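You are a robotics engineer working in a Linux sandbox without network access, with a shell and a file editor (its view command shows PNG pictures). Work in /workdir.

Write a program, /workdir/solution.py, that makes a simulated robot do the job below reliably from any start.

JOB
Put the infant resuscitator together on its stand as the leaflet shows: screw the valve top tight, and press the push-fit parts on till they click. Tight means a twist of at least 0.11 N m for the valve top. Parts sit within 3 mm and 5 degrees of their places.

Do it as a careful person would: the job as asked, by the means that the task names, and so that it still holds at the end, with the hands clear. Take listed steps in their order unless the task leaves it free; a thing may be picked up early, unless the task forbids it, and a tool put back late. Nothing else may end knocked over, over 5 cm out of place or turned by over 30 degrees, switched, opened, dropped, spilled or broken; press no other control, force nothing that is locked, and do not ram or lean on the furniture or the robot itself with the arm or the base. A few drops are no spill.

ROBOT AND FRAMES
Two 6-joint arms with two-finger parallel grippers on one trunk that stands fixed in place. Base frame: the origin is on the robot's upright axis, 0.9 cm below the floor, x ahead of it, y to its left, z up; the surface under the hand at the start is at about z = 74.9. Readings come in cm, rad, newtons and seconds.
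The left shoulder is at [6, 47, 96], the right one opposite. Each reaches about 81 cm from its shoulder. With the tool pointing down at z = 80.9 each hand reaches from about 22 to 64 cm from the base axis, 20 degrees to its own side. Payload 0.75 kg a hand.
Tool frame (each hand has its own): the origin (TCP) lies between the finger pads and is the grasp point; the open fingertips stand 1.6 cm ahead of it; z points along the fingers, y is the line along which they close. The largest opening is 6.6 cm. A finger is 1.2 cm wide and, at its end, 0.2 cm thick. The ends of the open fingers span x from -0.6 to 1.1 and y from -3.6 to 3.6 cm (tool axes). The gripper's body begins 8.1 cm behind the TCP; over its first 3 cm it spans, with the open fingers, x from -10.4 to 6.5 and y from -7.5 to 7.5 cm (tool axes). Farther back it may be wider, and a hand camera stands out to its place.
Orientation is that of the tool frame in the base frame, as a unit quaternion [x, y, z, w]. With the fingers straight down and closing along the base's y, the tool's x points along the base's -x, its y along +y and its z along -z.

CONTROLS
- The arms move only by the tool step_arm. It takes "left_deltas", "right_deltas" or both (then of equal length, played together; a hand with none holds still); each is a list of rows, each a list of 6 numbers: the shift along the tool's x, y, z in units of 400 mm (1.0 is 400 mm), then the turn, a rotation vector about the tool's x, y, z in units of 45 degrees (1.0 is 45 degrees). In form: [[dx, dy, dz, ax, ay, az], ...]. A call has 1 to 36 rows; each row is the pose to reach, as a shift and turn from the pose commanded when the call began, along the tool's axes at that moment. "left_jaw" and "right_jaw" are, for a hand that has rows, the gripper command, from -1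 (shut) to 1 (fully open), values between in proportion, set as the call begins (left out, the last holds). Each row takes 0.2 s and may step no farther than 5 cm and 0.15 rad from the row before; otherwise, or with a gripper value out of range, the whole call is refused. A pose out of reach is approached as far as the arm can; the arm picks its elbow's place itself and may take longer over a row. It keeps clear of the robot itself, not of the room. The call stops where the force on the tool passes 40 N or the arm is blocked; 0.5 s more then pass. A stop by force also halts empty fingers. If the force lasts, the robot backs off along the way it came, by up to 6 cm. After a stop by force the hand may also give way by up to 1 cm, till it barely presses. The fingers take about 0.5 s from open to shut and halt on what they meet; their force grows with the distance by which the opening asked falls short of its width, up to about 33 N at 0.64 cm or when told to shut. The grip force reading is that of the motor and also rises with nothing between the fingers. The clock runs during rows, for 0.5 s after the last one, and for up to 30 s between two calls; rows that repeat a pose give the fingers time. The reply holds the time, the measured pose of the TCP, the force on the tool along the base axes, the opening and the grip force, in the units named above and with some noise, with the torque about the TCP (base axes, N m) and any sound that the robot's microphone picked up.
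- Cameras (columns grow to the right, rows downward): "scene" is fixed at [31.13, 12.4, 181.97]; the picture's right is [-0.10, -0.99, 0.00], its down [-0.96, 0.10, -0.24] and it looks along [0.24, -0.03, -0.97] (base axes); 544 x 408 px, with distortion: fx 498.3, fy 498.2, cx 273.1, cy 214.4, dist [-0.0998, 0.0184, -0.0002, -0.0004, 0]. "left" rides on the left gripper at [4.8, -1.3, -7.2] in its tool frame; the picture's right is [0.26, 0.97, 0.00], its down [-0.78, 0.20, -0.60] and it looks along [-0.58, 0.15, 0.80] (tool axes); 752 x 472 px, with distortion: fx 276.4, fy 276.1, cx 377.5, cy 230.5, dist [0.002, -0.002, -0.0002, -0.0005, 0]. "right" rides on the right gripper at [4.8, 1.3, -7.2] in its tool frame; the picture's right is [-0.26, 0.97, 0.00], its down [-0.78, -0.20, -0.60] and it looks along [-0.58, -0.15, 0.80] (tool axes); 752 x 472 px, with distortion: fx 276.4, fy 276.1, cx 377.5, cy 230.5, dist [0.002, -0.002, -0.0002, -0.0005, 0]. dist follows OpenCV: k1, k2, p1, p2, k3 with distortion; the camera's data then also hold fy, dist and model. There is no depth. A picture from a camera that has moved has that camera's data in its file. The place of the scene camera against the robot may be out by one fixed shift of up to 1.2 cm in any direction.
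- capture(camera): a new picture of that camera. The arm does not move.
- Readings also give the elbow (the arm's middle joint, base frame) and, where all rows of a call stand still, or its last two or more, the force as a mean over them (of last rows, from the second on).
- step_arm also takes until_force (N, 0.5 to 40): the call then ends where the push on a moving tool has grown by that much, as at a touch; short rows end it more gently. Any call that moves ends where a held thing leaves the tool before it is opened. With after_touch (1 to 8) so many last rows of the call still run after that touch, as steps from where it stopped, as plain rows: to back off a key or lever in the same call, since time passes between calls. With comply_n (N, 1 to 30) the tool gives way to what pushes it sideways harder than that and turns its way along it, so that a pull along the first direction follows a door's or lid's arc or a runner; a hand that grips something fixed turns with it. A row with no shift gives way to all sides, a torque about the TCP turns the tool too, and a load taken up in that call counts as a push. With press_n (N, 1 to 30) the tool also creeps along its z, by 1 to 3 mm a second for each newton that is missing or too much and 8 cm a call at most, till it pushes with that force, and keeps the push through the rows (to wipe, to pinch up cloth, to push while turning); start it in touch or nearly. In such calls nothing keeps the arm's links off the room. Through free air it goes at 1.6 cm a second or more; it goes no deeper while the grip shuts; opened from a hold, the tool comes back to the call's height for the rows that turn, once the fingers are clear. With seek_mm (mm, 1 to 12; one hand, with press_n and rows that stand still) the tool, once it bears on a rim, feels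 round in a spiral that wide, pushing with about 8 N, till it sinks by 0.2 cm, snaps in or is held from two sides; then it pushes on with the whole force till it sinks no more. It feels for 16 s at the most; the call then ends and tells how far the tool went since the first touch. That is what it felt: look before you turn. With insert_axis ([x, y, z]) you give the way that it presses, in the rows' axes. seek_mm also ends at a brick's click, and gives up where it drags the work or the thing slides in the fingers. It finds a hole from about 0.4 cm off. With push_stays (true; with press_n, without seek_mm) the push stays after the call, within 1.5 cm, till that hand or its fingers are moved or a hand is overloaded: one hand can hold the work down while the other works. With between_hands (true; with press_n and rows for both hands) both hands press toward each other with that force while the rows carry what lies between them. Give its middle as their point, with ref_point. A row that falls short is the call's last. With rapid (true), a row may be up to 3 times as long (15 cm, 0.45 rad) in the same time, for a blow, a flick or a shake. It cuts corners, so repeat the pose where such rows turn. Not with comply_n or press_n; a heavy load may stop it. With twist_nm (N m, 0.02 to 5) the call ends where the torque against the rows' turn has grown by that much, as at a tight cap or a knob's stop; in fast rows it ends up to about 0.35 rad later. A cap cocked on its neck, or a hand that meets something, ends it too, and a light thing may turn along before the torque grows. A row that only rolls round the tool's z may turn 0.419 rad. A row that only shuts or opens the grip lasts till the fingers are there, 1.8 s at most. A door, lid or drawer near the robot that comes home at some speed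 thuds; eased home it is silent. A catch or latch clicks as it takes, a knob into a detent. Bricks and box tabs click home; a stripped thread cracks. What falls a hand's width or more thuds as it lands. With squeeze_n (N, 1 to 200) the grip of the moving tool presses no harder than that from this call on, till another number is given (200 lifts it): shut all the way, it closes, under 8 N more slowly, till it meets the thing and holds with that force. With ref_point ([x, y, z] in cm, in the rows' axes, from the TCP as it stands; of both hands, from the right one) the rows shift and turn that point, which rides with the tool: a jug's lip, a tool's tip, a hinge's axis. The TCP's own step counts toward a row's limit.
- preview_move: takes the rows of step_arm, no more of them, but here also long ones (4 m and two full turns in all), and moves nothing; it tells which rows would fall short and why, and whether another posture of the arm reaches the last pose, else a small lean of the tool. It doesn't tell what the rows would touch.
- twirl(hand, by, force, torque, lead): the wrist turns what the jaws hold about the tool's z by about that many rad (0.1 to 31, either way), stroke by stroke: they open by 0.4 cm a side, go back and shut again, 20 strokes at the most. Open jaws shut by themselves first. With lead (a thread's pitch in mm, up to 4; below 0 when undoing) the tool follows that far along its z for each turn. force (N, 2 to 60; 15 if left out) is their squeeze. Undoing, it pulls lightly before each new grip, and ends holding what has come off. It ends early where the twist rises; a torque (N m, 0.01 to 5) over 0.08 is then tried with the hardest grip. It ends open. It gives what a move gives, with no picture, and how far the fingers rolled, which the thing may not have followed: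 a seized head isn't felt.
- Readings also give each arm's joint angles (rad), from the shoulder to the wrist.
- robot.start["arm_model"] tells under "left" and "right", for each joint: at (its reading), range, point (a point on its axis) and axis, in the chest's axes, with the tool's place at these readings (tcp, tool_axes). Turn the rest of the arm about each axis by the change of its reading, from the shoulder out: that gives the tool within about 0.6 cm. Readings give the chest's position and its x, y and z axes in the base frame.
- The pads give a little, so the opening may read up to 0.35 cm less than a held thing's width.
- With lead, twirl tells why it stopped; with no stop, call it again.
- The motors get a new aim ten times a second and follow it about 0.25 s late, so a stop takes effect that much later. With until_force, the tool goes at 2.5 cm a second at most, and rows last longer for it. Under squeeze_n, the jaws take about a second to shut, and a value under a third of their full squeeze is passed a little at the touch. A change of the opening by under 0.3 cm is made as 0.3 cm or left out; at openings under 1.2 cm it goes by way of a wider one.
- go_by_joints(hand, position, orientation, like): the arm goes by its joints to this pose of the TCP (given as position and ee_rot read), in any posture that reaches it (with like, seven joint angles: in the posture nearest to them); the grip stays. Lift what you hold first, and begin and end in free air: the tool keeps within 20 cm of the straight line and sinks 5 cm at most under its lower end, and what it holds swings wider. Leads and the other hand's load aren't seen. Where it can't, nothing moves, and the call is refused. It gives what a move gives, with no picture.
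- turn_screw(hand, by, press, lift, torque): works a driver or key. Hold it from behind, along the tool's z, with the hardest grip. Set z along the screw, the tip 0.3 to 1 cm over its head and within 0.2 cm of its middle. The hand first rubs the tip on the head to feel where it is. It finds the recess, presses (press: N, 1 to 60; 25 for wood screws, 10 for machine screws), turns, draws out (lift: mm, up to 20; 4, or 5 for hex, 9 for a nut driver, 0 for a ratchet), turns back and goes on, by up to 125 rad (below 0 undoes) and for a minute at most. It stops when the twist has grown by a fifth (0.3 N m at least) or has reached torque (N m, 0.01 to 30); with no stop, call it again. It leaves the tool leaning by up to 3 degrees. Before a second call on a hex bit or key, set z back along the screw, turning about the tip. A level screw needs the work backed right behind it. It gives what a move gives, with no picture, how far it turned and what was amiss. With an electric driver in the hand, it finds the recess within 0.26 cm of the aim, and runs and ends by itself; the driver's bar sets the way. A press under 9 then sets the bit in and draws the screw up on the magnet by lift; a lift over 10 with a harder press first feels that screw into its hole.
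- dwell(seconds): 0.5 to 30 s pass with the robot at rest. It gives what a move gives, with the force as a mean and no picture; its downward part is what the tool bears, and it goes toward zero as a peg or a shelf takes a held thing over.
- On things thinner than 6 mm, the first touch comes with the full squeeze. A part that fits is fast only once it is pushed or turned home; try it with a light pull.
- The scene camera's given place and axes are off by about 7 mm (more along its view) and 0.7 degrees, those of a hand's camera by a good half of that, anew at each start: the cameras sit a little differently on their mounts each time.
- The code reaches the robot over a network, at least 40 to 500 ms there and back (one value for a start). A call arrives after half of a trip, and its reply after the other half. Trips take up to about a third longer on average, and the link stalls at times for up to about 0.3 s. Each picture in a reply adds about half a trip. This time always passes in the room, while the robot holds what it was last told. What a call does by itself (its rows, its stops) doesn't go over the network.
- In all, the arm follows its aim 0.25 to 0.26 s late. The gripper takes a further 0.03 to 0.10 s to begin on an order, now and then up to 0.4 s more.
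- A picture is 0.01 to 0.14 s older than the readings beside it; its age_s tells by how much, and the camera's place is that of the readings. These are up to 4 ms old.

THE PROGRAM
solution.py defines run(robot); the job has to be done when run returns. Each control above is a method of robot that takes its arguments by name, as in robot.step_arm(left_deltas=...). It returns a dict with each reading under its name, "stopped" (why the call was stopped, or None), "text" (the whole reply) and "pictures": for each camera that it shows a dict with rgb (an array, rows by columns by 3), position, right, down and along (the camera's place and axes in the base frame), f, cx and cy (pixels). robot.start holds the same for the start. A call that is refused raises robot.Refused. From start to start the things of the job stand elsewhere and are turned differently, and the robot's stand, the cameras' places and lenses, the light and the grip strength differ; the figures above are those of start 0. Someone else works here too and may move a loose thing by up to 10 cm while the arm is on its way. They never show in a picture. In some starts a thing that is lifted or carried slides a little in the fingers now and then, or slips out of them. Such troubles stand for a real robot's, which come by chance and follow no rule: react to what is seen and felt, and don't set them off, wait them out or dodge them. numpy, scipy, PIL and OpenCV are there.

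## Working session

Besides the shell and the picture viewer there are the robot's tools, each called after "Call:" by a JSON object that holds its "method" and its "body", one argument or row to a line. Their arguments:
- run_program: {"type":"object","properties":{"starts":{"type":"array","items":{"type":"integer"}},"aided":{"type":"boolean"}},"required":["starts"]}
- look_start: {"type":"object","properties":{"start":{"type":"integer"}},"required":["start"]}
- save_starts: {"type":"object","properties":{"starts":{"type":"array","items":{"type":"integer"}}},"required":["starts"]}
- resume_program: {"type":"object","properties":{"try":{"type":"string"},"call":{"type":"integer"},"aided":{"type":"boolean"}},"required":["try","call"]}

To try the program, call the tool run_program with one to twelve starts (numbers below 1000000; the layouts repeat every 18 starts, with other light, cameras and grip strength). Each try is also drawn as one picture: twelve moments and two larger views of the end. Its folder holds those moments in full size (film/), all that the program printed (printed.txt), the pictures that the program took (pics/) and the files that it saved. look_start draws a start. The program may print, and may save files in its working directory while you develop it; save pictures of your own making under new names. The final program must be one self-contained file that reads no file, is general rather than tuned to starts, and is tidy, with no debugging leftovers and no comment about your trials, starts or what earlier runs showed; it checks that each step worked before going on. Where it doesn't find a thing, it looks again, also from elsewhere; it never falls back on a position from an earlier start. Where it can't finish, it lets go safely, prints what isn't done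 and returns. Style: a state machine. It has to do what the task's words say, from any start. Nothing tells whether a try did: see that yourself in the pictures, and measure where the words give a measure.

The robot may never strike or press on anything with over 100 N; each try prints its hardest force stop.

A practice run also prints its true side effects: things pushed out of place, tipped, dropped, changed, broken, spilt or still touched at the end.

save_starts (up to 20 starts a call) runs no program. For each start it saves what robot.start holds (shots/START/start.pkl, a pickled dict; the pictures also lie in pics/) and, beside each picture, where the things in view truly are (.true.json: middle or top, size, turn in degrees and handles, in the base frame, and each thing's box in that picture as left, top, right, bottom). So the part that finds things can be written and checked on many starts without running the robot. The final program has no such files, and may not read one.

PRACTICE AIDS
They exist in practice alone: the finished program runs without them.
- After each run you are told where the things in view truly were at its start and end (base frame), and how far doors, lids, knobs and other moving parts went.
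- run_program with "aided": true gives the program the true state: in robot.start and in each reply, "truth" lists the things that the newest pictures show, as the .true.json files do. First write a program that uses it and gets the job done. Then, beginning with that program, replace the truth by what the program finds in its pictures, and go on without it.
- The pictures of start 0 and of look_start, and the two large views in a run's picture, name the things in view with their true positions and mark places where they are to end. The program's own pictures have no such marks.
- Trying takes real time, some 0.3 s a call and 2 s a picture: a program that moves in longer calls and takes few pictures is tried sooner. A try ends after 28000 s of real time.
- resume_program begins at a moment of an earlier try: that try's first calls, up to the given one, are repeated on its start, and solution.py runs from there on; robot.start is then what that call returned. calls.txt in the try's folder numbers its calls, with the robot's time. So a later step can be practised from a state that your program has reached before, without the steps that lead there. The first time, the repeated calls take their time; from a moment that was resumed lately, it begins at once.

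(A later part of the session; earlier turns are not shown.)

```bash
cd /workdir; sed -n 1,340p src/h_job.py
```

```text
# ---------------------------------------------------------------------------------------------
# The job
# ---------------------------------------------------------------------------------------------

YAWS = np.radians(np.arange(0, 360, 10))
TILTS = np.radians(np.arange(-180, 180, 5))
ROLL = np.eye(6)[5]
# Where a hand surveys the table from: how far ahead and outward, and its turn inward and tilt.
LOOKOUTS = [(25, 30, 0, -0.15), (36, 18, 0.5, 0.1), (42, 28, 0, 0.05), (48, 34, 0, 0.25), (36, 42, -0.15, 0)]
SIDE_ARM = 0.4                  # its handiest bearing, from the line to the right shoulder
TIGHT = 0.22                    # N m as the motor reads it; the wrist's own friction is about 0.03 of that
SLID = [0.25, 0.05, 0.25, 0.05, 0.12, 0.05]                      # how far a part may have shifted in the fingers
BY_THE_SIDE = {BAG: Grip(9.7, 5.95, 6.6, give=0.5, bite=0.5),    # where it narrows, so that it cannot slide up
               BODY: Grip(1.45, 4.0, 5.4, bite=0.5)}             # clear of the bag and the thread


class Job:
    """A state machine: each state is a method that does one step, checks it and returns the next state.

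    survey > calibrate > choose_spot (> pull_stand), then for each part in the leaflet's order
    approach (> search) > pick > carry (> put_down) > align > insert > release > check, where a push
    fit adds push (> press_home) and the valve top adds steady > screw; at last square_up > finish.
    Trouble in any state leads to recover, and too much of it to give_up.
    """

    def __init__(self, robot):
        self.link = Link(robot)
        self.world = World(self.link)
        self.things, self.hands = self.world.things, self.world.hands
        self.to_do = list(LEAFLET_ORDER)
        self.tries = collections.Counter()
        self.hand, self.grip, self.seat, self.spot = self.hands[0], None, None, None
        self.tight = False

    def run(self, state):
        while state:
            state = self.step(state)

    def step(self, state):
        try:
            return state()
        except Trouble as trouble:
            print(f"{state.__name__}: {trouble}")
            return self.recover if self.may_try("recover", 10) and not isinstance(trouble, Hopeless) else self.give_up

    def may_try(self, what, times):
        """Counts an attempt at something, for the part that is being mounted."""
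        self.tries[what, len(self.to_do)] += 1
        return self.tries[what, len(self.to_do)] <= times

    # What the states share

    @property
    def kind(self):
        return self.to_do[0] if self.to_do else None

    @property
    def part(self):
        return self.things.get(self.kind)

    @property
    def held(self):
        return self.part and self.part.parent is self.hand

    @property
    def fast(self):
        """Whether the part has clicked home or is screwed tight."""
        return {"push": self.link.clicks > 0, "screw": self.tight, "lay": False}[self.kind.fit]

    @property
    def tower(self):
        return [self.things[kind] for kind in [STAND] + LEAFLET_ORDER if kind not in self.to_do]

    def astray(self):
        """The part's pose on its seat."""
        return inv(self.seat) @ self.part.pose_on(self.things[self.kind.on])

    def height(self):
        return self.astray()[2, 3]

    def foot(self):
        """The held part's foot in the tool's frame."""
        return self.part.pose_on(self.hand)[:3, 3]

    def goal(self, height):
        """The tool's pose that puts the held part so far above its seat."""
        return self.things[self.kind.on].pose @ self.seat @ shift(z=height) @ inv(self.part.pose_on(self.hand))

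    def sees(self, hand, thing, *others):
        picture = hand.look()
        for other in others:
            self.world.measure(picture, other)
        return self.world.measure(picture, thing).seen

    def shake_tower(self, turn=0.012):
        """The tower stands loosely in the socket, so it may lean when it is touched, and turn by its side arm."""
        if HOUSING not in self.to_do:
            turn = FIXED if BODY in self.to_do else max(turn, 0.04 * (self.kind is LIMITER))
            self.things[HOUSING].loosen([0.05, 0.05, 0.03, 0.008, 0.008, turn])

    def expect_on_seat(self):
        spread = [0.1, 0.1, 0.3, 0.05, 0.05, FIXED if self.kind.round else 0.1]
        self.world.place(self.kind, self.things[self.kind.on], self.seat, spread)

    def watch(self):
        """Measures the part and the top of the tower with both hands' cameras; tells if the part was seen."""
        return any([self.sees(hand, self.part, *self.tower[-6:]) for hand in (self.hand.other, self.hand)])

    def holds(self):
        """Whether the part is still felt or seen between the fingers; if it is seen, it is measured there."""
        gap = self.hand.arm.gap
        if gap < min(0.3 * self.grip.width - 0.15, 0.5):
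            return False
        for spread in (0.3, 1.0, 3.0):
            self.part.loosen(spread * np.array(SLID))
            if self.sees(self.hand, self.part):
                return norm(self.part.centre - put(self.hand.pose, TIP)) < self.kind.size + 0.7
        return gap > 0.18

    def reach(self, hand, thing, held, q, opening):
        """Brings the open fingers down round a thing, making sure on the way that it is still there."""
        hand.travel(hand.arm.ik(raised(thing.pose @ held, 5), q), jaw=opening)
        for rise in (5, 2):
            if rise < 5:
                hand.line(raised(thing.pose @ held, rise))
            if not self.sees(hand, thing):
                raise Trouble(f"the {thing.kind.name} is no longer where it was")
        hand.correct(raised(thing.pose @ held, 2), tolerance=0.12)
        if not hand.arrive(thing.pose @ held):
            raise Trouble(f"the fingers do not get down to the {thing.kind.name}")

    def take_by_the_side(self, hand, thing, also=()):
        """Grips a part of the tower with the fingers about level, clear also of these postures of the other arm."""
        grip, name = BY_THE_SIDE[thing.kind], thing.kind.name
        yaw, tilt, side = grid(YAWS, np.radians(np.arange(75, 121, 5)), (-1, 1))
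        holds = grip.pose(yaw, tilt * side)
        poses = thing.pose @ holds
        q, cost = Space(hand, also=also).postures(poses, grip.opening, *(poses @ shift(z=z) for z in (-2, -4, -6)))
        if np.isinf(cost.min()):
            raise Trouble(f"the {name} cannot be held")
        held, q = holds[cost.argmin()], q[cost.argmin()]
        hand.travel(hand.arm.ik(thing.pose @ held @ shift(z=-6), q), jaw=grip.opening)
        self.shake_tower()
        for back in (2.5, 0):
            if not self.sees(hand, thing):
                raise Trouble(f"the {name} is no longer where it was")
            hand.line(thing.pose @ held @ shift(z=-back), 0.2)
        hand.arrive(thing.pose @ held)
        hand.arm.shut()
        if abs(grip.misfit(hand.arm.gap)) > 2:
            raise Trouble(f"the fingers missed the {name}")

    @staticmethod
    def leave_by_the_side(hand, thing):
        hand.relax()
        hand.arm.set_jaw(BY_THE_SIDE[thing.kind].opening)
        hand.line(hand.pose @ shift(z=-6))

    # Getting ready

    def sweep(self):
        """A search in new pictures: from the scene camera and from each free hand, a little elsewhere every time."""
        if not self.may_try("search", 7):
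            raise Hopeless("there is nowhere else to look")
        count = self.tries["search", len(self.to_do)] - 1
        aside = shift(*(count > 0) * spin(Z, 2.4 * count)[:2, 0] * [3, 7])
        for hand in self.hands:
            hand.park()
        pictures = [self.world.look("scene")]
        for hand in [self.hand.other] if self.held else self.hands:
            for x, y, turn, tilt in LOOKOUTS:
                q = hand.arm.ik(aside @ shift(x, hand.outward * y, 109) @ pointing(-hand.outward * turn, tilt), hand.rest)
                if Space(hand).clearance(q, OPEN) > 2:
                    hand.travel(q.clip(hand.arm.low + 0.08, hand.arm.high - 0.08), jaw=OPEN)
                    pictures.append(hand.look())
            hand.park()
        return Search(self.world, pictures)

    def survey(self):
        for hand in self.hands:
            hand.arm.anchor()
            self.world.measure_fingers(hand.look(), hand)
            hand.arm.follow([hand.rest])
        return self.search

    def search(self):
        """Looks for the loose parts on the table; one that was lost over the tower may also have fallen onto its seat."""
        self.sweep().find_all(self.to_do)
        if self.part:
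            return self.calibrate if self.kind is HOUSING else self.approach
        if self.seat is None:
            return self.search
        self.expect_on_seat()
        return self.check

    def calibrate(self):
        """Looks at the stand from several sides, which shows how the arms' readings err."""
        stand = self.things[STAND]
        for hand in self.hands:
            seen = 0
            for distance, elevation, bearing in ((24, 0.7, 0.7), (22, 0.7, -0.7), (18, 1.3, 0)):
                hand.view(stand.centre, distance, elevation, bearing)
                seen += self.sees(hand, stand, *self.world.near(hand.pose[:3, 3], 25, stand))
            hand.park()
            if seen < 2:
                raise Trouble("the stand is no longer where it was")
        return self.choose_spot

    def choose_spot(self):
        """Finds a free place for the stand where a hand can stand upright above the valve top."""
        stand = self.things[STAND]
        here = stand.centre[:2]
        spots = here + np.stack(grid(np.arange(-24, 25), np.arange(-24, 25)), 1)
        spots = spots[norm(spots - here, axis=1).argsort()]
        left, right = (norm(spots - hand.arm.shoulder[:2], axis=1) for hand in self.hands)
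        cost = (0.3 * (left - 60).clip(0) ** 2 + 0.3 * (right - 58).clip(0) ** 2
                + 4 * (np.minimum(left, right) - 54).clip(0) ** 2 + 0.3 * norm(spots - here, axis=1))
        others = [thing for thing in self.world.everything if thing is not stand and thing.parent is stand.parent]
        others = cKDTree(np.vstack([put(thing.pose, thing.kind.skin)[:, :2] for thing in others]))
        plate = put(stand.pose, STAND.skin[(np.abs(STAND.skin).max(1) > 7) & (STAND.skin[:, 2] < 0.1)])[:, :2] - here
        room = min(others.query(plate + here)[0].min() - 0.1, 1.5)
        i = next(i for i in cost.argsort() if i == 0 or (
            self.world.inland(plate + spots[i]).min() > 1
            and others.query(plate + np.linspace(here, spots[i], 12)[:, None], distance_upper_bound=2)[0].min() > room))
        dbg(here, spots[i], left[i], right[i], cost[0], cost[i])
        if cost[0] - cost[i] < 15 or not self.may_try("pull", 4):
            return self.carry if self.held else self.approach
        self.spot = spots[i]
        return self.put_down if self.held else self.pull_stand

    def pull_stand(self):
        """Takes the stand by the wall of its socket and slides it, bearing some of its weight."""
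        stand, grip = self.things[STAND], STAND.grip
        way = np.r_[self.spot - stand.centre[:2], 0]
        yaw, tilt = grid(YAWS, np.radians(np.arange(0, 41, 5)))
        holds = grip.pose(yaw, tilt)
        plans = []
        for hand in self.hands:
            space = Space(hand, [stand])
            q, cost = space.from_above(stand.pose @ holds, grip.opening, 5)
            cost += space.cost(hand.arm.ik(shift(*way) @ stand.pose @ holds, q), grip.opening) + 2 * tilt ** 2
            lever = abs(np.cross(stand.centre - hand.arm.shoulder, unit(way))[2])
            plans.append((cost.min() + lever / 60, hand, holds[cost.argmin()], q[cost.argmin()]))
        cost, hand, held, q = min(plans, key=lambda plan: plan[0])
        if np.isinf(cost):
            return self.approach
        self.hand = hand
        self.reach(hand, stand, held, q, grip.opening)
        hand.arm.set_jaw(0)
        start, extra = hand.pose, np.zeros(6)
        hand.arm.urge = np.array([0, -1, -1, 0, 0, 0])
        hand.arm.glide(hand.bearing(start, 4 * UP))
        for share in [*np.linspace(0, 1, int(norm(way) / 2.5) + 2)[1:], 1, 1]:
            pose = shift(*way * share) @ start
            if hand.arm.glide(hand.bearing(pose, 4 * UP + 4 * unit(way)) + extra, 6):
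                break
            extra[0] = np.clip(extra[0] + 0.7 * (hand.arm.ik(pose, q) - hand.q)[0], -0.08, 0.08)
        hand.relax()
        hand.arm.set_jaw(grip.opening)
        moved = shift(*(put(hand.pose, TIP) - put(start, TIP))[:2])
        self.world.note(STAND, moved @ stand.pose, 1.0)
        hand.line(shift(z=5) @ hand.pose)
        self.find_stand(hand)
        return self.choose_spot

    def find_stand(self, hand):
        stand = self.things[STAND]
        hand.view(stand.centre, 22, 0.8)
        picture = hand.look()
        if not (self.world.measure(picture, stand).seen
                or self.world.measure(picture, self.world.note(STAND, stand.pose, 2.0)).seen):
            self.sweep().find_stand()
        hand.park()

    # Fetching a part

    def sight_side_arm(self):
        """Looks how the tower is turned, since the next step goes by the valve body's side arm."""
        body, (left, right) = self.things[BODY], self.hands
        left.park()
        right.view(body.centre, 18, 0.6)
        self.shake_tower(0.08)
        if not self.sees(right, body, *self.tower):
            raise Trouble("the valve body is no longer where it was")
        return self.approach if self.to_do else self.square_up

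    def approach(self):
        """Takes a close look at the part and at what lies round it, and another if it is not where it was."""
        if not self.part:
            return self.search
        was, axis, count = self.part.centre, self.part.pose[:3, 2], self.tries["look", len(self.to_do)]
        self.hand = hand = min(self.hands, key=lambda hand: norm(was - hand.arm.shoulder))
        hand.other.park()
        bearing = 0.7 * np.sin(2.1 * count) + 0.8 * hand.broadside(was, axis) * (self.kind is LIMITER)
        hand.view(was, 16 + self.kind.size, 1.0, bearing)
        picture, around = hand.look(), self.world.near(was, 18, *self.tower)
        Search(self.world, [picture]).find_again([thing for thing in around if thing.parent is self.world.table])
        if self.part and norm(self.part.centre - was) < 0.8:
            self.world.mind_knob(picture, self.part)
            return self.pick
        self.world.false_leads[self.kind].append(was)
        return self.approach if self.may_try("look", 30) and count % 3 < 2 else self.search

    def seats(self):
        """The poses that the part may end in, one for each turn about the tower's axis that the leaflet allows."""
        base = self.things[self.kind.on].pose @ self.kind.seat
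        if self.kind is BODY:
            yaws = heading(self.things[STAND].pose) + np.arange(4) * np.pi / 2
            yaws = yaws[np.abs(wrap(yaws - azimuth(self.hands[1].arm.shoulder - base[:3, 3]) - SIDE_ARM)) < 0.82]
        elif self.kind is DIVERTER:
            yaws = heading(self.things[BODY].pose) + np.array([np.pi])
        else:
            yaws = YAWS
        return base @ spin(Z, yaws - heading(base))

    def plan_hold(self, hand, grip):
        """The cost, tool pose and posture of the best way to hold the part, both to take it and to mount it."""
        kind, pose = self.kind, self.part.pose
        step = 10 if abs(pose[2, 2]) > 0.9 else 5
        yaw, tilt = grid(np.radians(np.arange(0, 360, step)) + np.arctan2(pose[2, 1], pose[2, 0]), TILTS)
        holds = grip.pose(yaw, tilt)
        slant = np.abs((pose @ holds)[:, 2, 1])
        fair = (slant < 0.66) & (lean(pose @ holds) > np.pi - 1.1)
        holds, tilt = holds[fair], tilt[fair]
        q, cost = Space(hand, [self.part], bare=self.part).from_above(pose @ holds, grip.opening, 5)
        if np.isinf(cost).all():
            return np.inf, None, None
        space, mounting = Space(hand, [self.part]), np.full(len(holds), np.inf)
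        if not kind.round:
            mounting = np.min([space.from_above(seat @ holds, grip.opening, kind.rise)[1] for seat in self.seats()], 0)
        elif not grip.endwise:
            for each in np.unique(tilt[np.isfinite(cost)]):
                poses = shift(z=kind.drop) @ self.seats() @ grip.pose(0, each)
                mounting[tilt == each] = space.from_above(poses, grip.opening, kind.rise)[1].min()
        cost += np.minimum(mounting + 0.5 * np.sin(tilt) ** 2, 10 + 5 * np.abs(tilt)) + 4 * slant[fair]
        dbg('hold', hand.side, cost.min(), np.degrees(tilt[cost.argmin()]), slant[fair][cost.argmin()], q[cost.argmin()])
        return cost.min(), holds[cost.argmin()], q[cost.argmin()]
```

```bash
cd /workdir; sed -n 341,700p src/h_job.py
```

```text
    def pick(self):
        """Grips the part and lifts it; a thin flange is first drawn away from whatever it could catch under."""
        part = self.part
        for hand, grip in itertools.product((self.hand, self.hand.other), (self.kind.grip, *self.kind.spares)):
            cost, held, q = self.plan_hold(hand, grip)
            if np.isfinite(cost):
                break
        else:
            raise Trouble(f"the {self.kind.name} cannot be taken where it is")
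        self.hand, self.grip = hand, grip
        hand.other.park()
        self.reach(hand, part, held, q, grip.opening)
        if grip.off:
            hand.arm.set_jaw(grip.width + 0.05)
        hand.arm.shut()
        if abs(grip.misfit(hand.arm.gap)) > 1 and self.may_try("grip again", 2):
            hand.arm.set_jaw(grip.opening)
            raise Trouble(f"the fingers have no good hold on the {self.kind.name}")
        pose = part.pose_on(hand)
        part.settle(hand, shift(y=grip.off - put(pose, grip.height * UP)[1]) @ pose, 0.5 * np.array(SLID))
        against = self.world.footprints(hand)
        against = against[norm(against - part.centre[:2], axis=1) < self.kind.size + 0.5]
        if self.kind.fit == "lay" and len(against):
            hand.line(shift(*0.6 * unit(part.centre[:2] - against.mean(0)), 0.15) @ hand.pose, 0.1, free=False)
        hand.line(raised(hand.pose, 5))
        if not self.holds():
            raise Trouble(f"the {self.kind.name} did not come along")
        return self.carry

    def carry(self):
        """Brings the part above its seat, and the other hand's camera beside it."""
        hand, kind, part = self.hand, self.kind, self.part
        seats = self.seats()
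        poses = shift(z=kind.drop) @ seats @ inv(part.pose_on(hand))
        q, cost = Space(hand, [part]).from_above(poses, self.grip.width + 1, kind.rise)
        if np.isinf(cost.min()) or self.grip.endwise:
            return self.put_down
        self.seat, low = inv(self.things[kind.on].pose) @ seats[cost.argmin()], q[cost.argmin()]
        high = hand.arm.ik(self.goal(kind.drop + kind.rise), low)
        hand.travel(high)
        entry = put(seats[0], kind.entry * UP)
        bearing = 0.7 * hand.other.broadside(entry, self.things[BODY].pose[:3, 0]) if kind is LIMITER else 0.0
        hand.other.view(entry, 15, 0.4, bearing, [(low, OPEN), (high, OPEN)])
        return self.align

    def put_down(self):
        """Sets the part down on a free spot, turned as nearly as it is to be mounted, to take it afresh."""
        hand, part = self.hand, self.part
        hand.other.park()
        spots = self.world.free_spots(hand, self.kind.size + 3)[:6]
        which, yaw, tilt = grid(range(len(spots)), YAWS[::2], np.radians(np.arange(-60, 61, 5)))
        held = part.pose_on(hand)
        lying = pointing(yaw, tilt) @ held
        lying[:, :3, 3] = spots[which] - lying[:, :3, :3] @ self.kind.centre
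        lying[:, 2, 3] = spots[which, 2] + 0.25 - (lying[:, 2, :3] @ self.kind.skin.T).min(1)
        poses = lying @ inv(held)
        q, cost = Space(hand, [part]).from_above(poses, self.grip.opening, 4)
        seat = self.seats()[0]
        turn = heading(lying) - azimuth(spots[which] - hand.arm.shoulder)
        if not self.kind.round:
            cost += np.abs(wrap(turn - heading(seat) + azimuth(seat[:3, 3] - hand.arm.shoulder)))
        best = (cost + 5 * lean(lying)).argmin()
        if np.isinf(cost[best]) or not self.may_try("put down", 6):
            raise Trouble(f"there is no place to set the {self.kind.name} down")
        hand.travel(hand.arm.ik(raised(poses[best], 4), q[best]))
        hand.arrive(poses[best])
        hand.arm.set_jaw(self.grip.opening)
        self.world.let_fall(part)
        hand.withdraw()
        return self.choose_spot if self.kind is HOUSING else self.approach

    # Mounting it

    def align(self):
        """Brings the part right over its seat; its turn is taken from the camera that sees it most nearly end on."""
        hand, kind = self.hand, self.kind
        if not self.holds():
            raise Trouble(f"the {kind.name} has left the fingers")
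        if self.grip.misfit(hand.arm.gap) < -1 and self.may_try("grip again", 2):
            return self.put_down
        self.shake_tower()
        picture = hand.other.look()
        if not any([self.world.measure(picture, thing).seen for thing in self.tower]):
            raise Trouble("the stand is no longer where it was")
        if not kind.round:
            self.part.loosen(0.3 * np.array(SLID) + np.r_[0, 0, 0, 0.1 * np.abs(self.part.pose_on(hand)[:3, 2])])
            eyes = unit([self.world.cameras[each.side].pose_on(self.part)[:3, 3] for each in self.hands])
            self.sees(self.hands[np.abs(eyes[:, 1]).argmin()], self.part)
        self.watch()
        if self.world.mind_knob(picture, self.part) and self.may_try("turn round", 3):
            return self.carry
        hand.line(self.goal(kind.entry + 0.7), 0.15)
        self.watch()
        return self.insert

    def lower(self, depth, beside):
        """Lowers the part in short steps, keeping it over its seat, until it is so deep or bears on something."""
        hand, stalls = self.hand, 0
        while self.height() > depth + 0.1 and stalls < 3:
            height = self.height()
            threading = abs(height - self.kind.narrows - 0.2) < 0.6
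            if not stalls:
                hand.correct(beside @ self.goal(height), self.foot(), 0.06 if threading else 0.15, free=False)
            step = min(0.3 if threading else 0.6, height - depth + 0.1) + 0.12 * stalls
            hand.line(beside @ self.goal(height - step), 0.1, free=False)
            stalls = stalls + 1 if self.height() > height - 0.06 else 0
            dbg('lower', stalls, self.astray()[:3, 3], hand.arm.gap, self.link.reply[hand.side + '_ft_force'][2])

    def insert(self):
        """Lowers the part onto its seat; where it catches on a rim, it is lifted and aimed a little aside."""
        hand, kind = self.hand, self.kind
        count = self.tries["insert", len(self.to_do)]
        beside = shift(*spin(Z, 2.4 * count)[:2, 0] * 0.035 * np.sqrt(max(count - 1, 0)))
        for depth in sorted({max(kind.narrows - 0.5, kind.drop), kind.drop}, reverse=True):
            self.lower(depth, beside)
            self.shake_tower()
            if not self.holds():
                raise Trouble(f"the {kind.name} has left the fingers")
            self.watch()
            dbg('seen', self.astray()[:3, 3], np.degrees(lean(self.astray())))
            caught = self.height() > min(depth + 1.1, kind.narrows - 0.22)
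            if caught or norm(self.astray()[:2, 3]) > 0.7 or lean(self.astray()) > 0.2:
                hand.line(shift(z=kind.entry + 1.0 - self.height()) @ hand.pose, 0.15)
                if not self.may_try("insert", 20):
                    raise Trouble(f"the {kind.name} does not go on")
                return self.carry if count % 3 == 2 or lean(self.astray()) > 0.1 else self.align
        return {"push": self.push, "screw": self.steady, "lay": self.release}[kind.fit]

    def push(self):
        """Pushes the part home, as hard as it can be pushed without sliding in the fingers."""
        hand = self.hand
        hand.press(self.goal(0), self.foot(), 0.55 * hand.arm.grip_force)
        return self.release

    def release(self):
        self.hand.relax()
        self.hand.arm.set_jaw(self.kind.grip.opening)
        self.expect_on_seat()
        self.hand.withdraw()
        return self.check

    def check(self):
        """Goes on to the next part only if this one is seen in its place and has clicked, where it should."""
        kind = self.kind
        self.things[STAND].loosen([0.1, 0.1, 0.01, 0.001, 0.001, 0.01])
        self.shake_tower()
        seen = self.watch()
        if not seen and not self.fast:
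            self.hand.view(self.part.centre, 16, 0.7)
            seen = self.sees(self.hand, self.part) or self.world.measure_above(self.hand.look(), self.part)
        seated = norm(self.astray()[:3, 3]) < 0.28 and lean(self.astray()) < 0.08
        dbg('CHECK', kind.name, seen, self.fast, self.astray()[:3, 3], np.degrees(lean(self.astray())), np.degrees(heading(self.astray())), truth(kind))
        popped = self.link.pops and self.link.clicks < (kind.fit == "push")
        if popped and self.may_try("mend", 2):
            return self.mend
        if not popped and (self.fast or (seen and seated and kind.fit == "lay")):
            self.to_do.pop(0)
            self.seat, self.link.clicks, self.link.pops, self.world.whim = None, 0, 0, 0
            return self.sight_side_arm if self.kind in (DIVERTER, LIMITER, None) else self.approach
        if not seen:
            self.world.forget(kind)
            raise Trouble(f"the {kind.name} did not stay on")
        if kind.fit == "screw" and self.height() < kind.narrows - 0.2:
            return self.hold_body
        askew = kind is DIVERTER and abs(heading(self.astray())) > 0.09 and self.may_try("turn", 2)
        if kind.ledge and self.height() < kind.narrows - 0.2 and not askew and self.may_try("press", 4):
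            return self.press_home
        if popped:
            raise Hopeless("a joint has come loose and does not click home again")
        if not self.may_try("take off", 4):
            raise Trouble(f"the {kind.name} does not go home")
        return self.approach

    def press_home(self):
        """Presses on the part from above with both fingertips."""
        hand, part, (radius, height) = self.hand, self.part, self.kind.ledge
        hand.other.park()
        opening = max(2 * radius - 0.2, 0)
        yaw, tilt = grid(YAWS, np.radians(np.arange(-55, 56, 5)))
        presses = shift(z=height + 0.5) @ pointing(yaw, tilt) @ shift(-TIP[0] - 0.4 * np.sign(tilt), 0, -TIP[2])
        q, cost = Space(hand).from_above(part.pose @ presses, opening, 5)
        best = (cost + tilt ** 2).argmin()
        if np.isinf(cost[best]):
            raise Trouble(f"the {self.kind.name} cannot be pressed from above")
        self.reach(hand, part, presses[best], q[best], opening)
        hand.press(shift(z=-0.5) @ part.pose @ presses[best], TIP, 34 if self.kind.fit == "push" else 6)
        hand.line(shift(z=2) @ hand.pose)
        hand.withdraw()
        self.expect_on_seat()
        return self.check

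    def mend(self):
        """A joint has popped loose: presses the bag and the valve body down again, until one of them clicks."""
        hand, clicks = self.hand, self.link.clicks
        hand.other.park()
        for kind in (BAG, BODY):
            if kind not in self.to_do and self.link.clicks <= clicks:
                self.take_by_the_side(hand, self.things[kind])
                hand.press(hand.pose, TIP, 36)
                self.leave_by_the_side(hand, self.things[kind])
        hand.view(self.part.centre, 16, 0.7)
        return self.check

    def steady(self):
        """The hand that is farther off takes the valve body from the side, so that it cannot turn along."""
        body = self.things[BODY]
        self.hand.press(self.goal(0), self.foot(), 6)
        self.hand.relax()
        self.hand.arm.set_jaw(TOP.grip.opening)
        self.part.loosen([0.05, 0.05, 0.1, 0.02, 0.02, FIXED], body)
        self.hand, helper = sorted(self.hands, key=lambda hand: norm(body.centre - hand.arm.shoulder))
        return self.hold_body

    def upright_on_top(self):
        """The posture, with the wrist not rolled, that holds the valve top most nearly along its axis."""
        arm, foot = self.hand.arm, self.part.pose[:3, 3]
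        x, y, _ = foot - arm.shoulder
        poses = pointing(np.arctan2(y, x), np.radians(np.arange(60))) @ shift(z=-TIP[2])
        q = arm.ik(shift(*foot + TOP.grip.height * UP) @ poses, self.hand.rest)
        return q[(self.hand.room(q)[:, 2] > 0).argmax()]

    def hold_body(self):
        hand, helper, body = self.hand, self.hand.other, self.things[BODY]
        upright = self.upright_on_top()
        if norm(hand.pose[:3, 3] - self.part.centre) > 3:
            helper.withdraw()
            helper.park()
            hand.travel(hand.arm.ik(hand.arm.fk(upright) @ shift(5, 0, -1), upright), jaw=TOP.grip.opening)
            self.sees(hand, self.part, body)
            hand.line(hand.arm.fk(self.upright_on_top()))
        self.take_by_the_side(helper, body, [(upright + roll * ROLL, OPEN) for roll in np.arange(-3, 3.1, 0.4)])
        return self.screw

    def twist(self, more):
        replies = [self.link.reply] + [self.link.call("dwell", seconds=0.5) for _ in range(more)]
        return np.mean([reply[self.hand.side + "_torque"][2] for reply in replies])

    def screw(self):
        """One stroke of the wrist, or less if the twist shows that the valve top is tight."""
        hand, arm, top = self.hand, self.hand.arm, self.part
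        if not self.may_try("stroke", 12):
            raise Trouble("the valve top does not get tight")
        arm.set_jaw(TOP.grip.opening)
        top.settle(self.things[BODY], shift(z=self.height()) @ self.seat, [0.03, 0.03, 0.2, 0.01, 0.01, FIXED])
        q = hand.as_read(arm.ik(raised(hand.pose, 0.4), hand.q))
        arm.follow([q, q * (1 - ROLL) - 2.75 * ROLL])
        self.shake_tower()
        self.watch()
        pose = arm.fk(self.upright_on_top() * (1 - ROLL) + hand.q * ROLL)
        if not hand.arrive(pose, TIP * UP):
            return self.screw
        arm.shut(20)
        dbg('stroke', self.astray()[:3, 3], np.degrees(np.pi - lean(pose)), truth(TOP), truth(BODY))
        if abs(arm.gap - TOP.grip.width) > 0.5:
            raise Trouble("the fingers missed the valve top")
        aim = hand.bearing(hand.pose, -3 * UP)
        for angle in np.arange(0.3, 5.5, 0.3):
            if arm.drive([aim + angle * ROLL] * 2):
                break
            if self.twist(0) > TIGHT - 0.03 and self.twist(5) > TIGHT:
                dbg('tight', angle, self.twist(5), self.height())
                self.tight = self.height() < 0.35
                if self.tight:
                    return self.let_go
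        return self.screw

    def let_go(self):
        """The other hand lets go of the valve body, after pressing it home again if it has popped loose."""
        helper = self.hand.other
        self.hand.relax()
        if self.link.clicks < 0:
            helper.press(helper.pose, TIP, 26)
        self.leave_by_the_side(helper, self.things[BODY])
        return self.release

    # Ending

    def square_up(self):
        """Turns the whole resuscitator in the socket until its side arm is square to the stand, as in the leaflet."""
        hand, body = self.hands[1], self.things[BODY]
        askew = wrap(4 * (heading(body.pose) - heading(self.things[STAND].pose))) / 4
        dbg('askew', np.degrees(askew), truth(BODY), truth(STAND))
        if abs(askew) < 0.05 or not self.may_try("square up", 2):
            return self.finish
        limiter, grip = self.things[LIMITER], LIMITER.grip
        holds = grip.pose(*grid(YAWS, TILTS[np.abs(TILTS) < 1.6]))
        q, cost = Space(hand, [limiter]).from_above(limiter.pose @ holds, grip.opening, 5)
        if np.isinf(cost.min()):
            return self.finish
        self.reach(hand, limiter, holds[cost.argmin()], q[cost.argmin()], grip.opening)
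        hand.arm.set_jaw(0, 6)
        hand.line(body.pose @ spin(Z, -askew) @ inv(body.pose) @ hand.pose, 0.1)
        hand.arm.set_jaw(grip.opening)
        housing = self.things[HOUSING]
        housing.settle(housing.parent, housing.pose_on(housing.parent) @ spin(Z, -askew), [0.1, 0.1, 0.05, 0.01, 0.01, 0.1])
        hand.withdraw()
        return self.sight_side_arm

    def finish(self):
        for hand in self.hands:
            hand.park()
        print("The resuscitator is put together.")

    def recover(self):
        """Gets the hands clear, keeping hold of the part if it is still held, and looks where the stand is."""
        self.world.whim = min(self.world.whim + 1, 3)
        for hand in self.hands:
            hand.arm.anchor()
        if self.held and self.fast:
            return self.release
        if self.held and not self.holds():
            self.world.forget(self.kind)
        for hand in [self.hand.other] if self.held else self.hands:
            hand.get_clear()
        if STAND not in self.things:
            return self.search
        self.find_stand(self.hand.other)
        if not self.to_do:
            return self.sight_side_arm
        if self.part and self.part.parent in self.tower:
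            return self.check
        if self.kind is HOUSING:
            return self.choose_spot if self.held else self.calibrate
        return self.carry if self.held else self.approach

    def give_up(self):
        steps = [self.put_down] if self.held else []
        self.tries.clear()
        for step in steps + [hand.get_clear for hand in self.hands]:
            try:
                step()
            except Trouble as trouble:
                print(f"give_up: {trouble}")
        print("Not done:", ", ".join(f"mounting the {kind.name}" for kind in self.to_do) or "squaring up")


def run(robot):
    job = Job(robot)
    job.run(job.survey)
```

```bash
cd /workdir; cat dev/sim.py; grep -n "def view" -A42 src/f_world.py
```

```text
"sim.py 'layouts' 'seeds' [v]: the state machine on a kinematic stand-in; seed>0 moves parts, seed>=100 also tips them"
import sys;sys.path.insert(0,'/workdir/dev')
import os,main,lib,pickle,time,traceback,multiprocessing as mp
from main import *
np.set_printoptions(precision=2,suppress=True,linewidth=220)
KINDS={k.name:k for k in vars(main).values() if isinstance(k,Kind)}
S=pickle.load(open('/workdir/runs/026_start36/log.pkl','rb'))[3]
for p in S['pictures'].values():p['rgb']=lib.rgb(p).astype(np.float32)
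V='v' in sys.argv
class G:pass
main.dbg=lambda *a:(a[0] is not None and isinstance(a[0],str) and a[0]=='way' and G.notes.append('way%s:%s'%(a[1:],G.state)),V and print('    dbg',*a));main.truth=lambda k:''
main.print=lambda *a:(G.out.append(a[0]),V and print(*a))
class R:
    start=S;Refused=KeyError
    def __init__(s):s.k=Link(s);s.o=dict(S,pictures={});s.n=0
    def capture(s,camera):return dict(pictures={camera:S['pictures'][camera]})
    def go_by_joints(s,hand,**kw):
        for a in s.k.arms:
            if a.side==hand:a.aim=a.q+a.sag(a.q)
        return dict(s.o)
    def dwell(s,**kw):return dict(s.o)
    def step_arm(s,**kw):
        s.n+=1;j=G.job;heard=''
        for a in s.k.arms:
            T=a.fk(a.aim);last=T
            for r in kw.get(a.side+'_deltas',[]):
                P=T@change(np.array(r)*np.repeat([40,np.pi/4],3));d=between(last,P);last=P;assert norm(d[:3])<5 and norm(d[3:])<.15,d
                a.aim=a.ik(P,a.aim);a.q=np.clip(a.q,a.aim-a.sag(a.aim)-FRICTION,a.aim-a.sag(a.aim)+FRICTION)
                if G.pressing:a.q=G.pressing[a.side]
            if a.side+'_jaw' in kw:
                g=(kw[a.side+'_jaw']+1)*3.3
                s.o[a.side+'_finger_gap']=g or {'hold_body':4,'pull_stand':.5,'square_up':2}.get(G.state) or (lambda g:g.width-g.give)(j.grip if G.state=='pick' else j.kind.grip);s.o[a.side+'_grasp_force']=30*(not g)
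            s.o[a.side+'_joint angles']=np.insert(a.q*a.mirror,2,0);s.o[a.side+'_position']=a.fk(a.q)[:3,3]
            s.o[a.side+'_torque']=[0,0,.3*(j.tries['stroke',5]>1)]
        if G.state=='screw':j.part.settle(j.things[BODY],j.seat,[.03]*6)
        if G.pressing and j.kind.fit=='push' and G.state=='press_home':heard='snap'
        return dict(s.o,heard=heard)
_press=Hand.press
def press(s,*a):G.pressing={x.side:x.q.copy() for x in G.r.k.arms};_press(s,*a);G.pressing=None
Hand.press=press
def measure(w,pic,thing,strict=False):
    pose=inv(pic.pose)@thing.pose
    if put(pose,thing.kind.centre)[2]<2:return Fit(pose)
    o=Outline(pic,thing.kind,pose,w.screens(pic,thing),2.);return Fit(pose,.7*(o.enough and o.share>.15),o.share)
World.measure=measure;World.measure_above=World.mind_knob=lambda *a:False
Job.sees=lambda s,hand,thing,*o:s.world.measure(hand.look(),thing).seen
def new(s,owner,spread,c=0):s.current[owner]=u=Unknown();return u
Estimate.new=new
def find_all(s,parts):
    for k in parts:
        if k not in s.world.things:s.world.note(k,G.poses[k],.1)
Search.find_all=find_all;Search.find_stand=lambda s:None
_post=Space.postures
def postures(s,poses,gap,*way):
    G.plan=(s,poses,gap,way);return _post(s,poses,gap,*way)
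Space.postures=postures
def why():
    s,poses,gap,way=G.plan;a=s.hand.arm;best=[]
    for wr in(900,-900):
        q=a.ik(poses,np.array([0,0,0,0,wr,0]));Q=np.array([q]+[a.ik(p,q) for p in way]);ok=(np.minimum(Q-a.low,a.high-Q).min((0,2))>0)&(abs(q[:,3])<2)
        if ok.any():
            c=s.clearance(Q[:,ok],gap)
            for i in c.min(0).argsort()[-int(os.environ.get("N",2)):]:
                q=Q[:,ok][c[:,i].argmin(),i];C,R=s.hand.balls(q,gap,s.load);d,k=s.cloud.query(C);b=(np.minimum(d,C[:,2]-s.world.floor(C))-R).argmin()
                print('   why',s.hand.side,ok.sum(),c[:,i],'ball',put(inv(a.fk(q)),C[b]),'at',s.cloud.data[k[b]],'q',q,'lean %.0f'%np.degrees(np.pi-lean(a.fk(q))))
def one(a):
    i,seed=a;G.out=[];G.pressing=None;G.r=r=R();G.job=j=Job(r);w=j.world;G.state='survey';t0=time.process_time()
    things,w.edge,table=pickle.load(open(f'/workdir/dev/lay/{i}.pkl','rb'));w.table.settle(None,table,0)
    for n,p in things:w.note(KINDS[n],p,.1)
    rng=np.random.default_rng(a)
    for k in LEAFLET_ORDER if seed else []:
        p=w.things[k].pose;c=w.things[k].centre;w.forget(k);cloud=cKDTree(np.vstack([put(t.pose,np.vstack(t.kind.skins[t.kind is TRAY:]))[:,:2] for t in w.everything]))
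        for _ in range(30):
            P=shift(*spin(Z,rng.uniform(0,7))[:2,0]*rng.uniform(0,10))@shift(*c)@spin(Z,rng.uniform(0,7))@shift(*-c)@p;cc=put(P,k.centre)
            if seed>=100:R_=k.rests[rng.integers(len(k.rests))];P=shift(*cc[:2],w.floor(cc))@R_[rng.integers(len(R_))]
            if w.floor(cc)==w.floor(c) and w.inland(cc)>5 and cloud.query(put(P,k.skin)[:,:2])[0].min()>1.2:p=P;break
        w.note(k,p,.1)
    G.poses={k:t.pose for k,t in w.things.items()}
    for h in j.hands:h.arm.follow([h.rest])
    state=j.calibrate;G.notes=notes=[]
    try:
        while state:
            G.state=state.__name__;k=j.kind
            if V:print(G.state,k and k.name,j.hand.side,j.hand.q)
            if G.state=='put_down':notes.append('pd:'+k.name[-4:])
            if G.state=='recover':
                notes.append('[%s%s]'%(G.out[-1],' %s %s lean %.0f'%(k.name[-4:],j.part.centre[:2].round(),np.degrees(lean(j.part.pose))) if j.part else ''))
                if 'why' in sys.argv and j.tries['recover',len(j.to_do)]==1:why()
                if j.tries['recover',len(j.to_do)]>1:
                    if not k:break
                    for h in j.hands:
                        for x in (h.arm,r.k.arms[h.side=='right']):x.q=h.rest.copy();x.aim=h.rest.copy()
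                    w.note(k,G.poses[k],.1).settle(w.things[k.on],inv(w.things[k.on].pose)@j.seats()[0],0);j.to_do.pop(0);notes[-1]='SKIP';state=j.approach if j.to_do else None;w.whim=0;continue
            if G.state=='square_up' and not j.tries['square up',0]:h=w.things[HOUSING];h.settle(h.parent,h.pose_on(h.parent)@spin(Z,rng.choice([-.2,.2])),0)
            state=j.step(state)
    except Exception: notes.append(traceback.format_exc()[-600:])
    return a,notes,w.things[STAND].centre[:2].round(),time.process_time()-t0
if __name__=='__main__':
    A=[(i,s) for s in eval(sys.argv[2]) for i in eval(sys.argv[1])]
    for a,notes,c,t in map(one,A) if V else mp.Pool(2).imap(one,A):
        if notes:print(a,c,*notes,flush=True)
    print('cpu',t)
401:    def view(self, point, distance=18.0, elevation=0.9, bearing=0.0, also=()):
402-        """Points the camera at a place: from about that far and high, and that much round from the arm's line."""
403-        camera = self.world.cameras[self.side].pose_on(self)[:3, 3]
404-        far, high, round_by, ahead = grid([0, 3, 6, 10, 16, 24], [-0.45, -0.3, -0.15, 0, 0.15, 0.3],
405-                                          [-0.6, -0.3, 0, 0.3, 0.6], [0.25, 0.6, 0.85])
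406-        ray = unit(np.stack([-np.sin(ahead), np.full(len(far), 0.15 * self.outward), np.cos(ahead)], 1))
407-        x, y, _ = point - self.arm.shoulder
408-        poses = (shift(*point) @ pointing(np.arctan2(y, x) + bearing + round_by, np.pi / 2 - elevation - high - ahead)
409-                 @ shift(*-(camera + ray * (distance + far)[:, None]).T))
410-        q, cost = Space(self, also=also).postures(poses, OPEN, shift(z=-1.5) @ poses)
411-        cost += 0.07 * far + 4 * high ** 2 + 0.8 * round_by ** 2
412-        if np.isinf(cost.min()):
413-            raise Trouble(f"the {self.side} camera cannot be brought to see {np.round(point)}")
414-        self.travel(q[cost.argmin()], jaw=OPEN)
```

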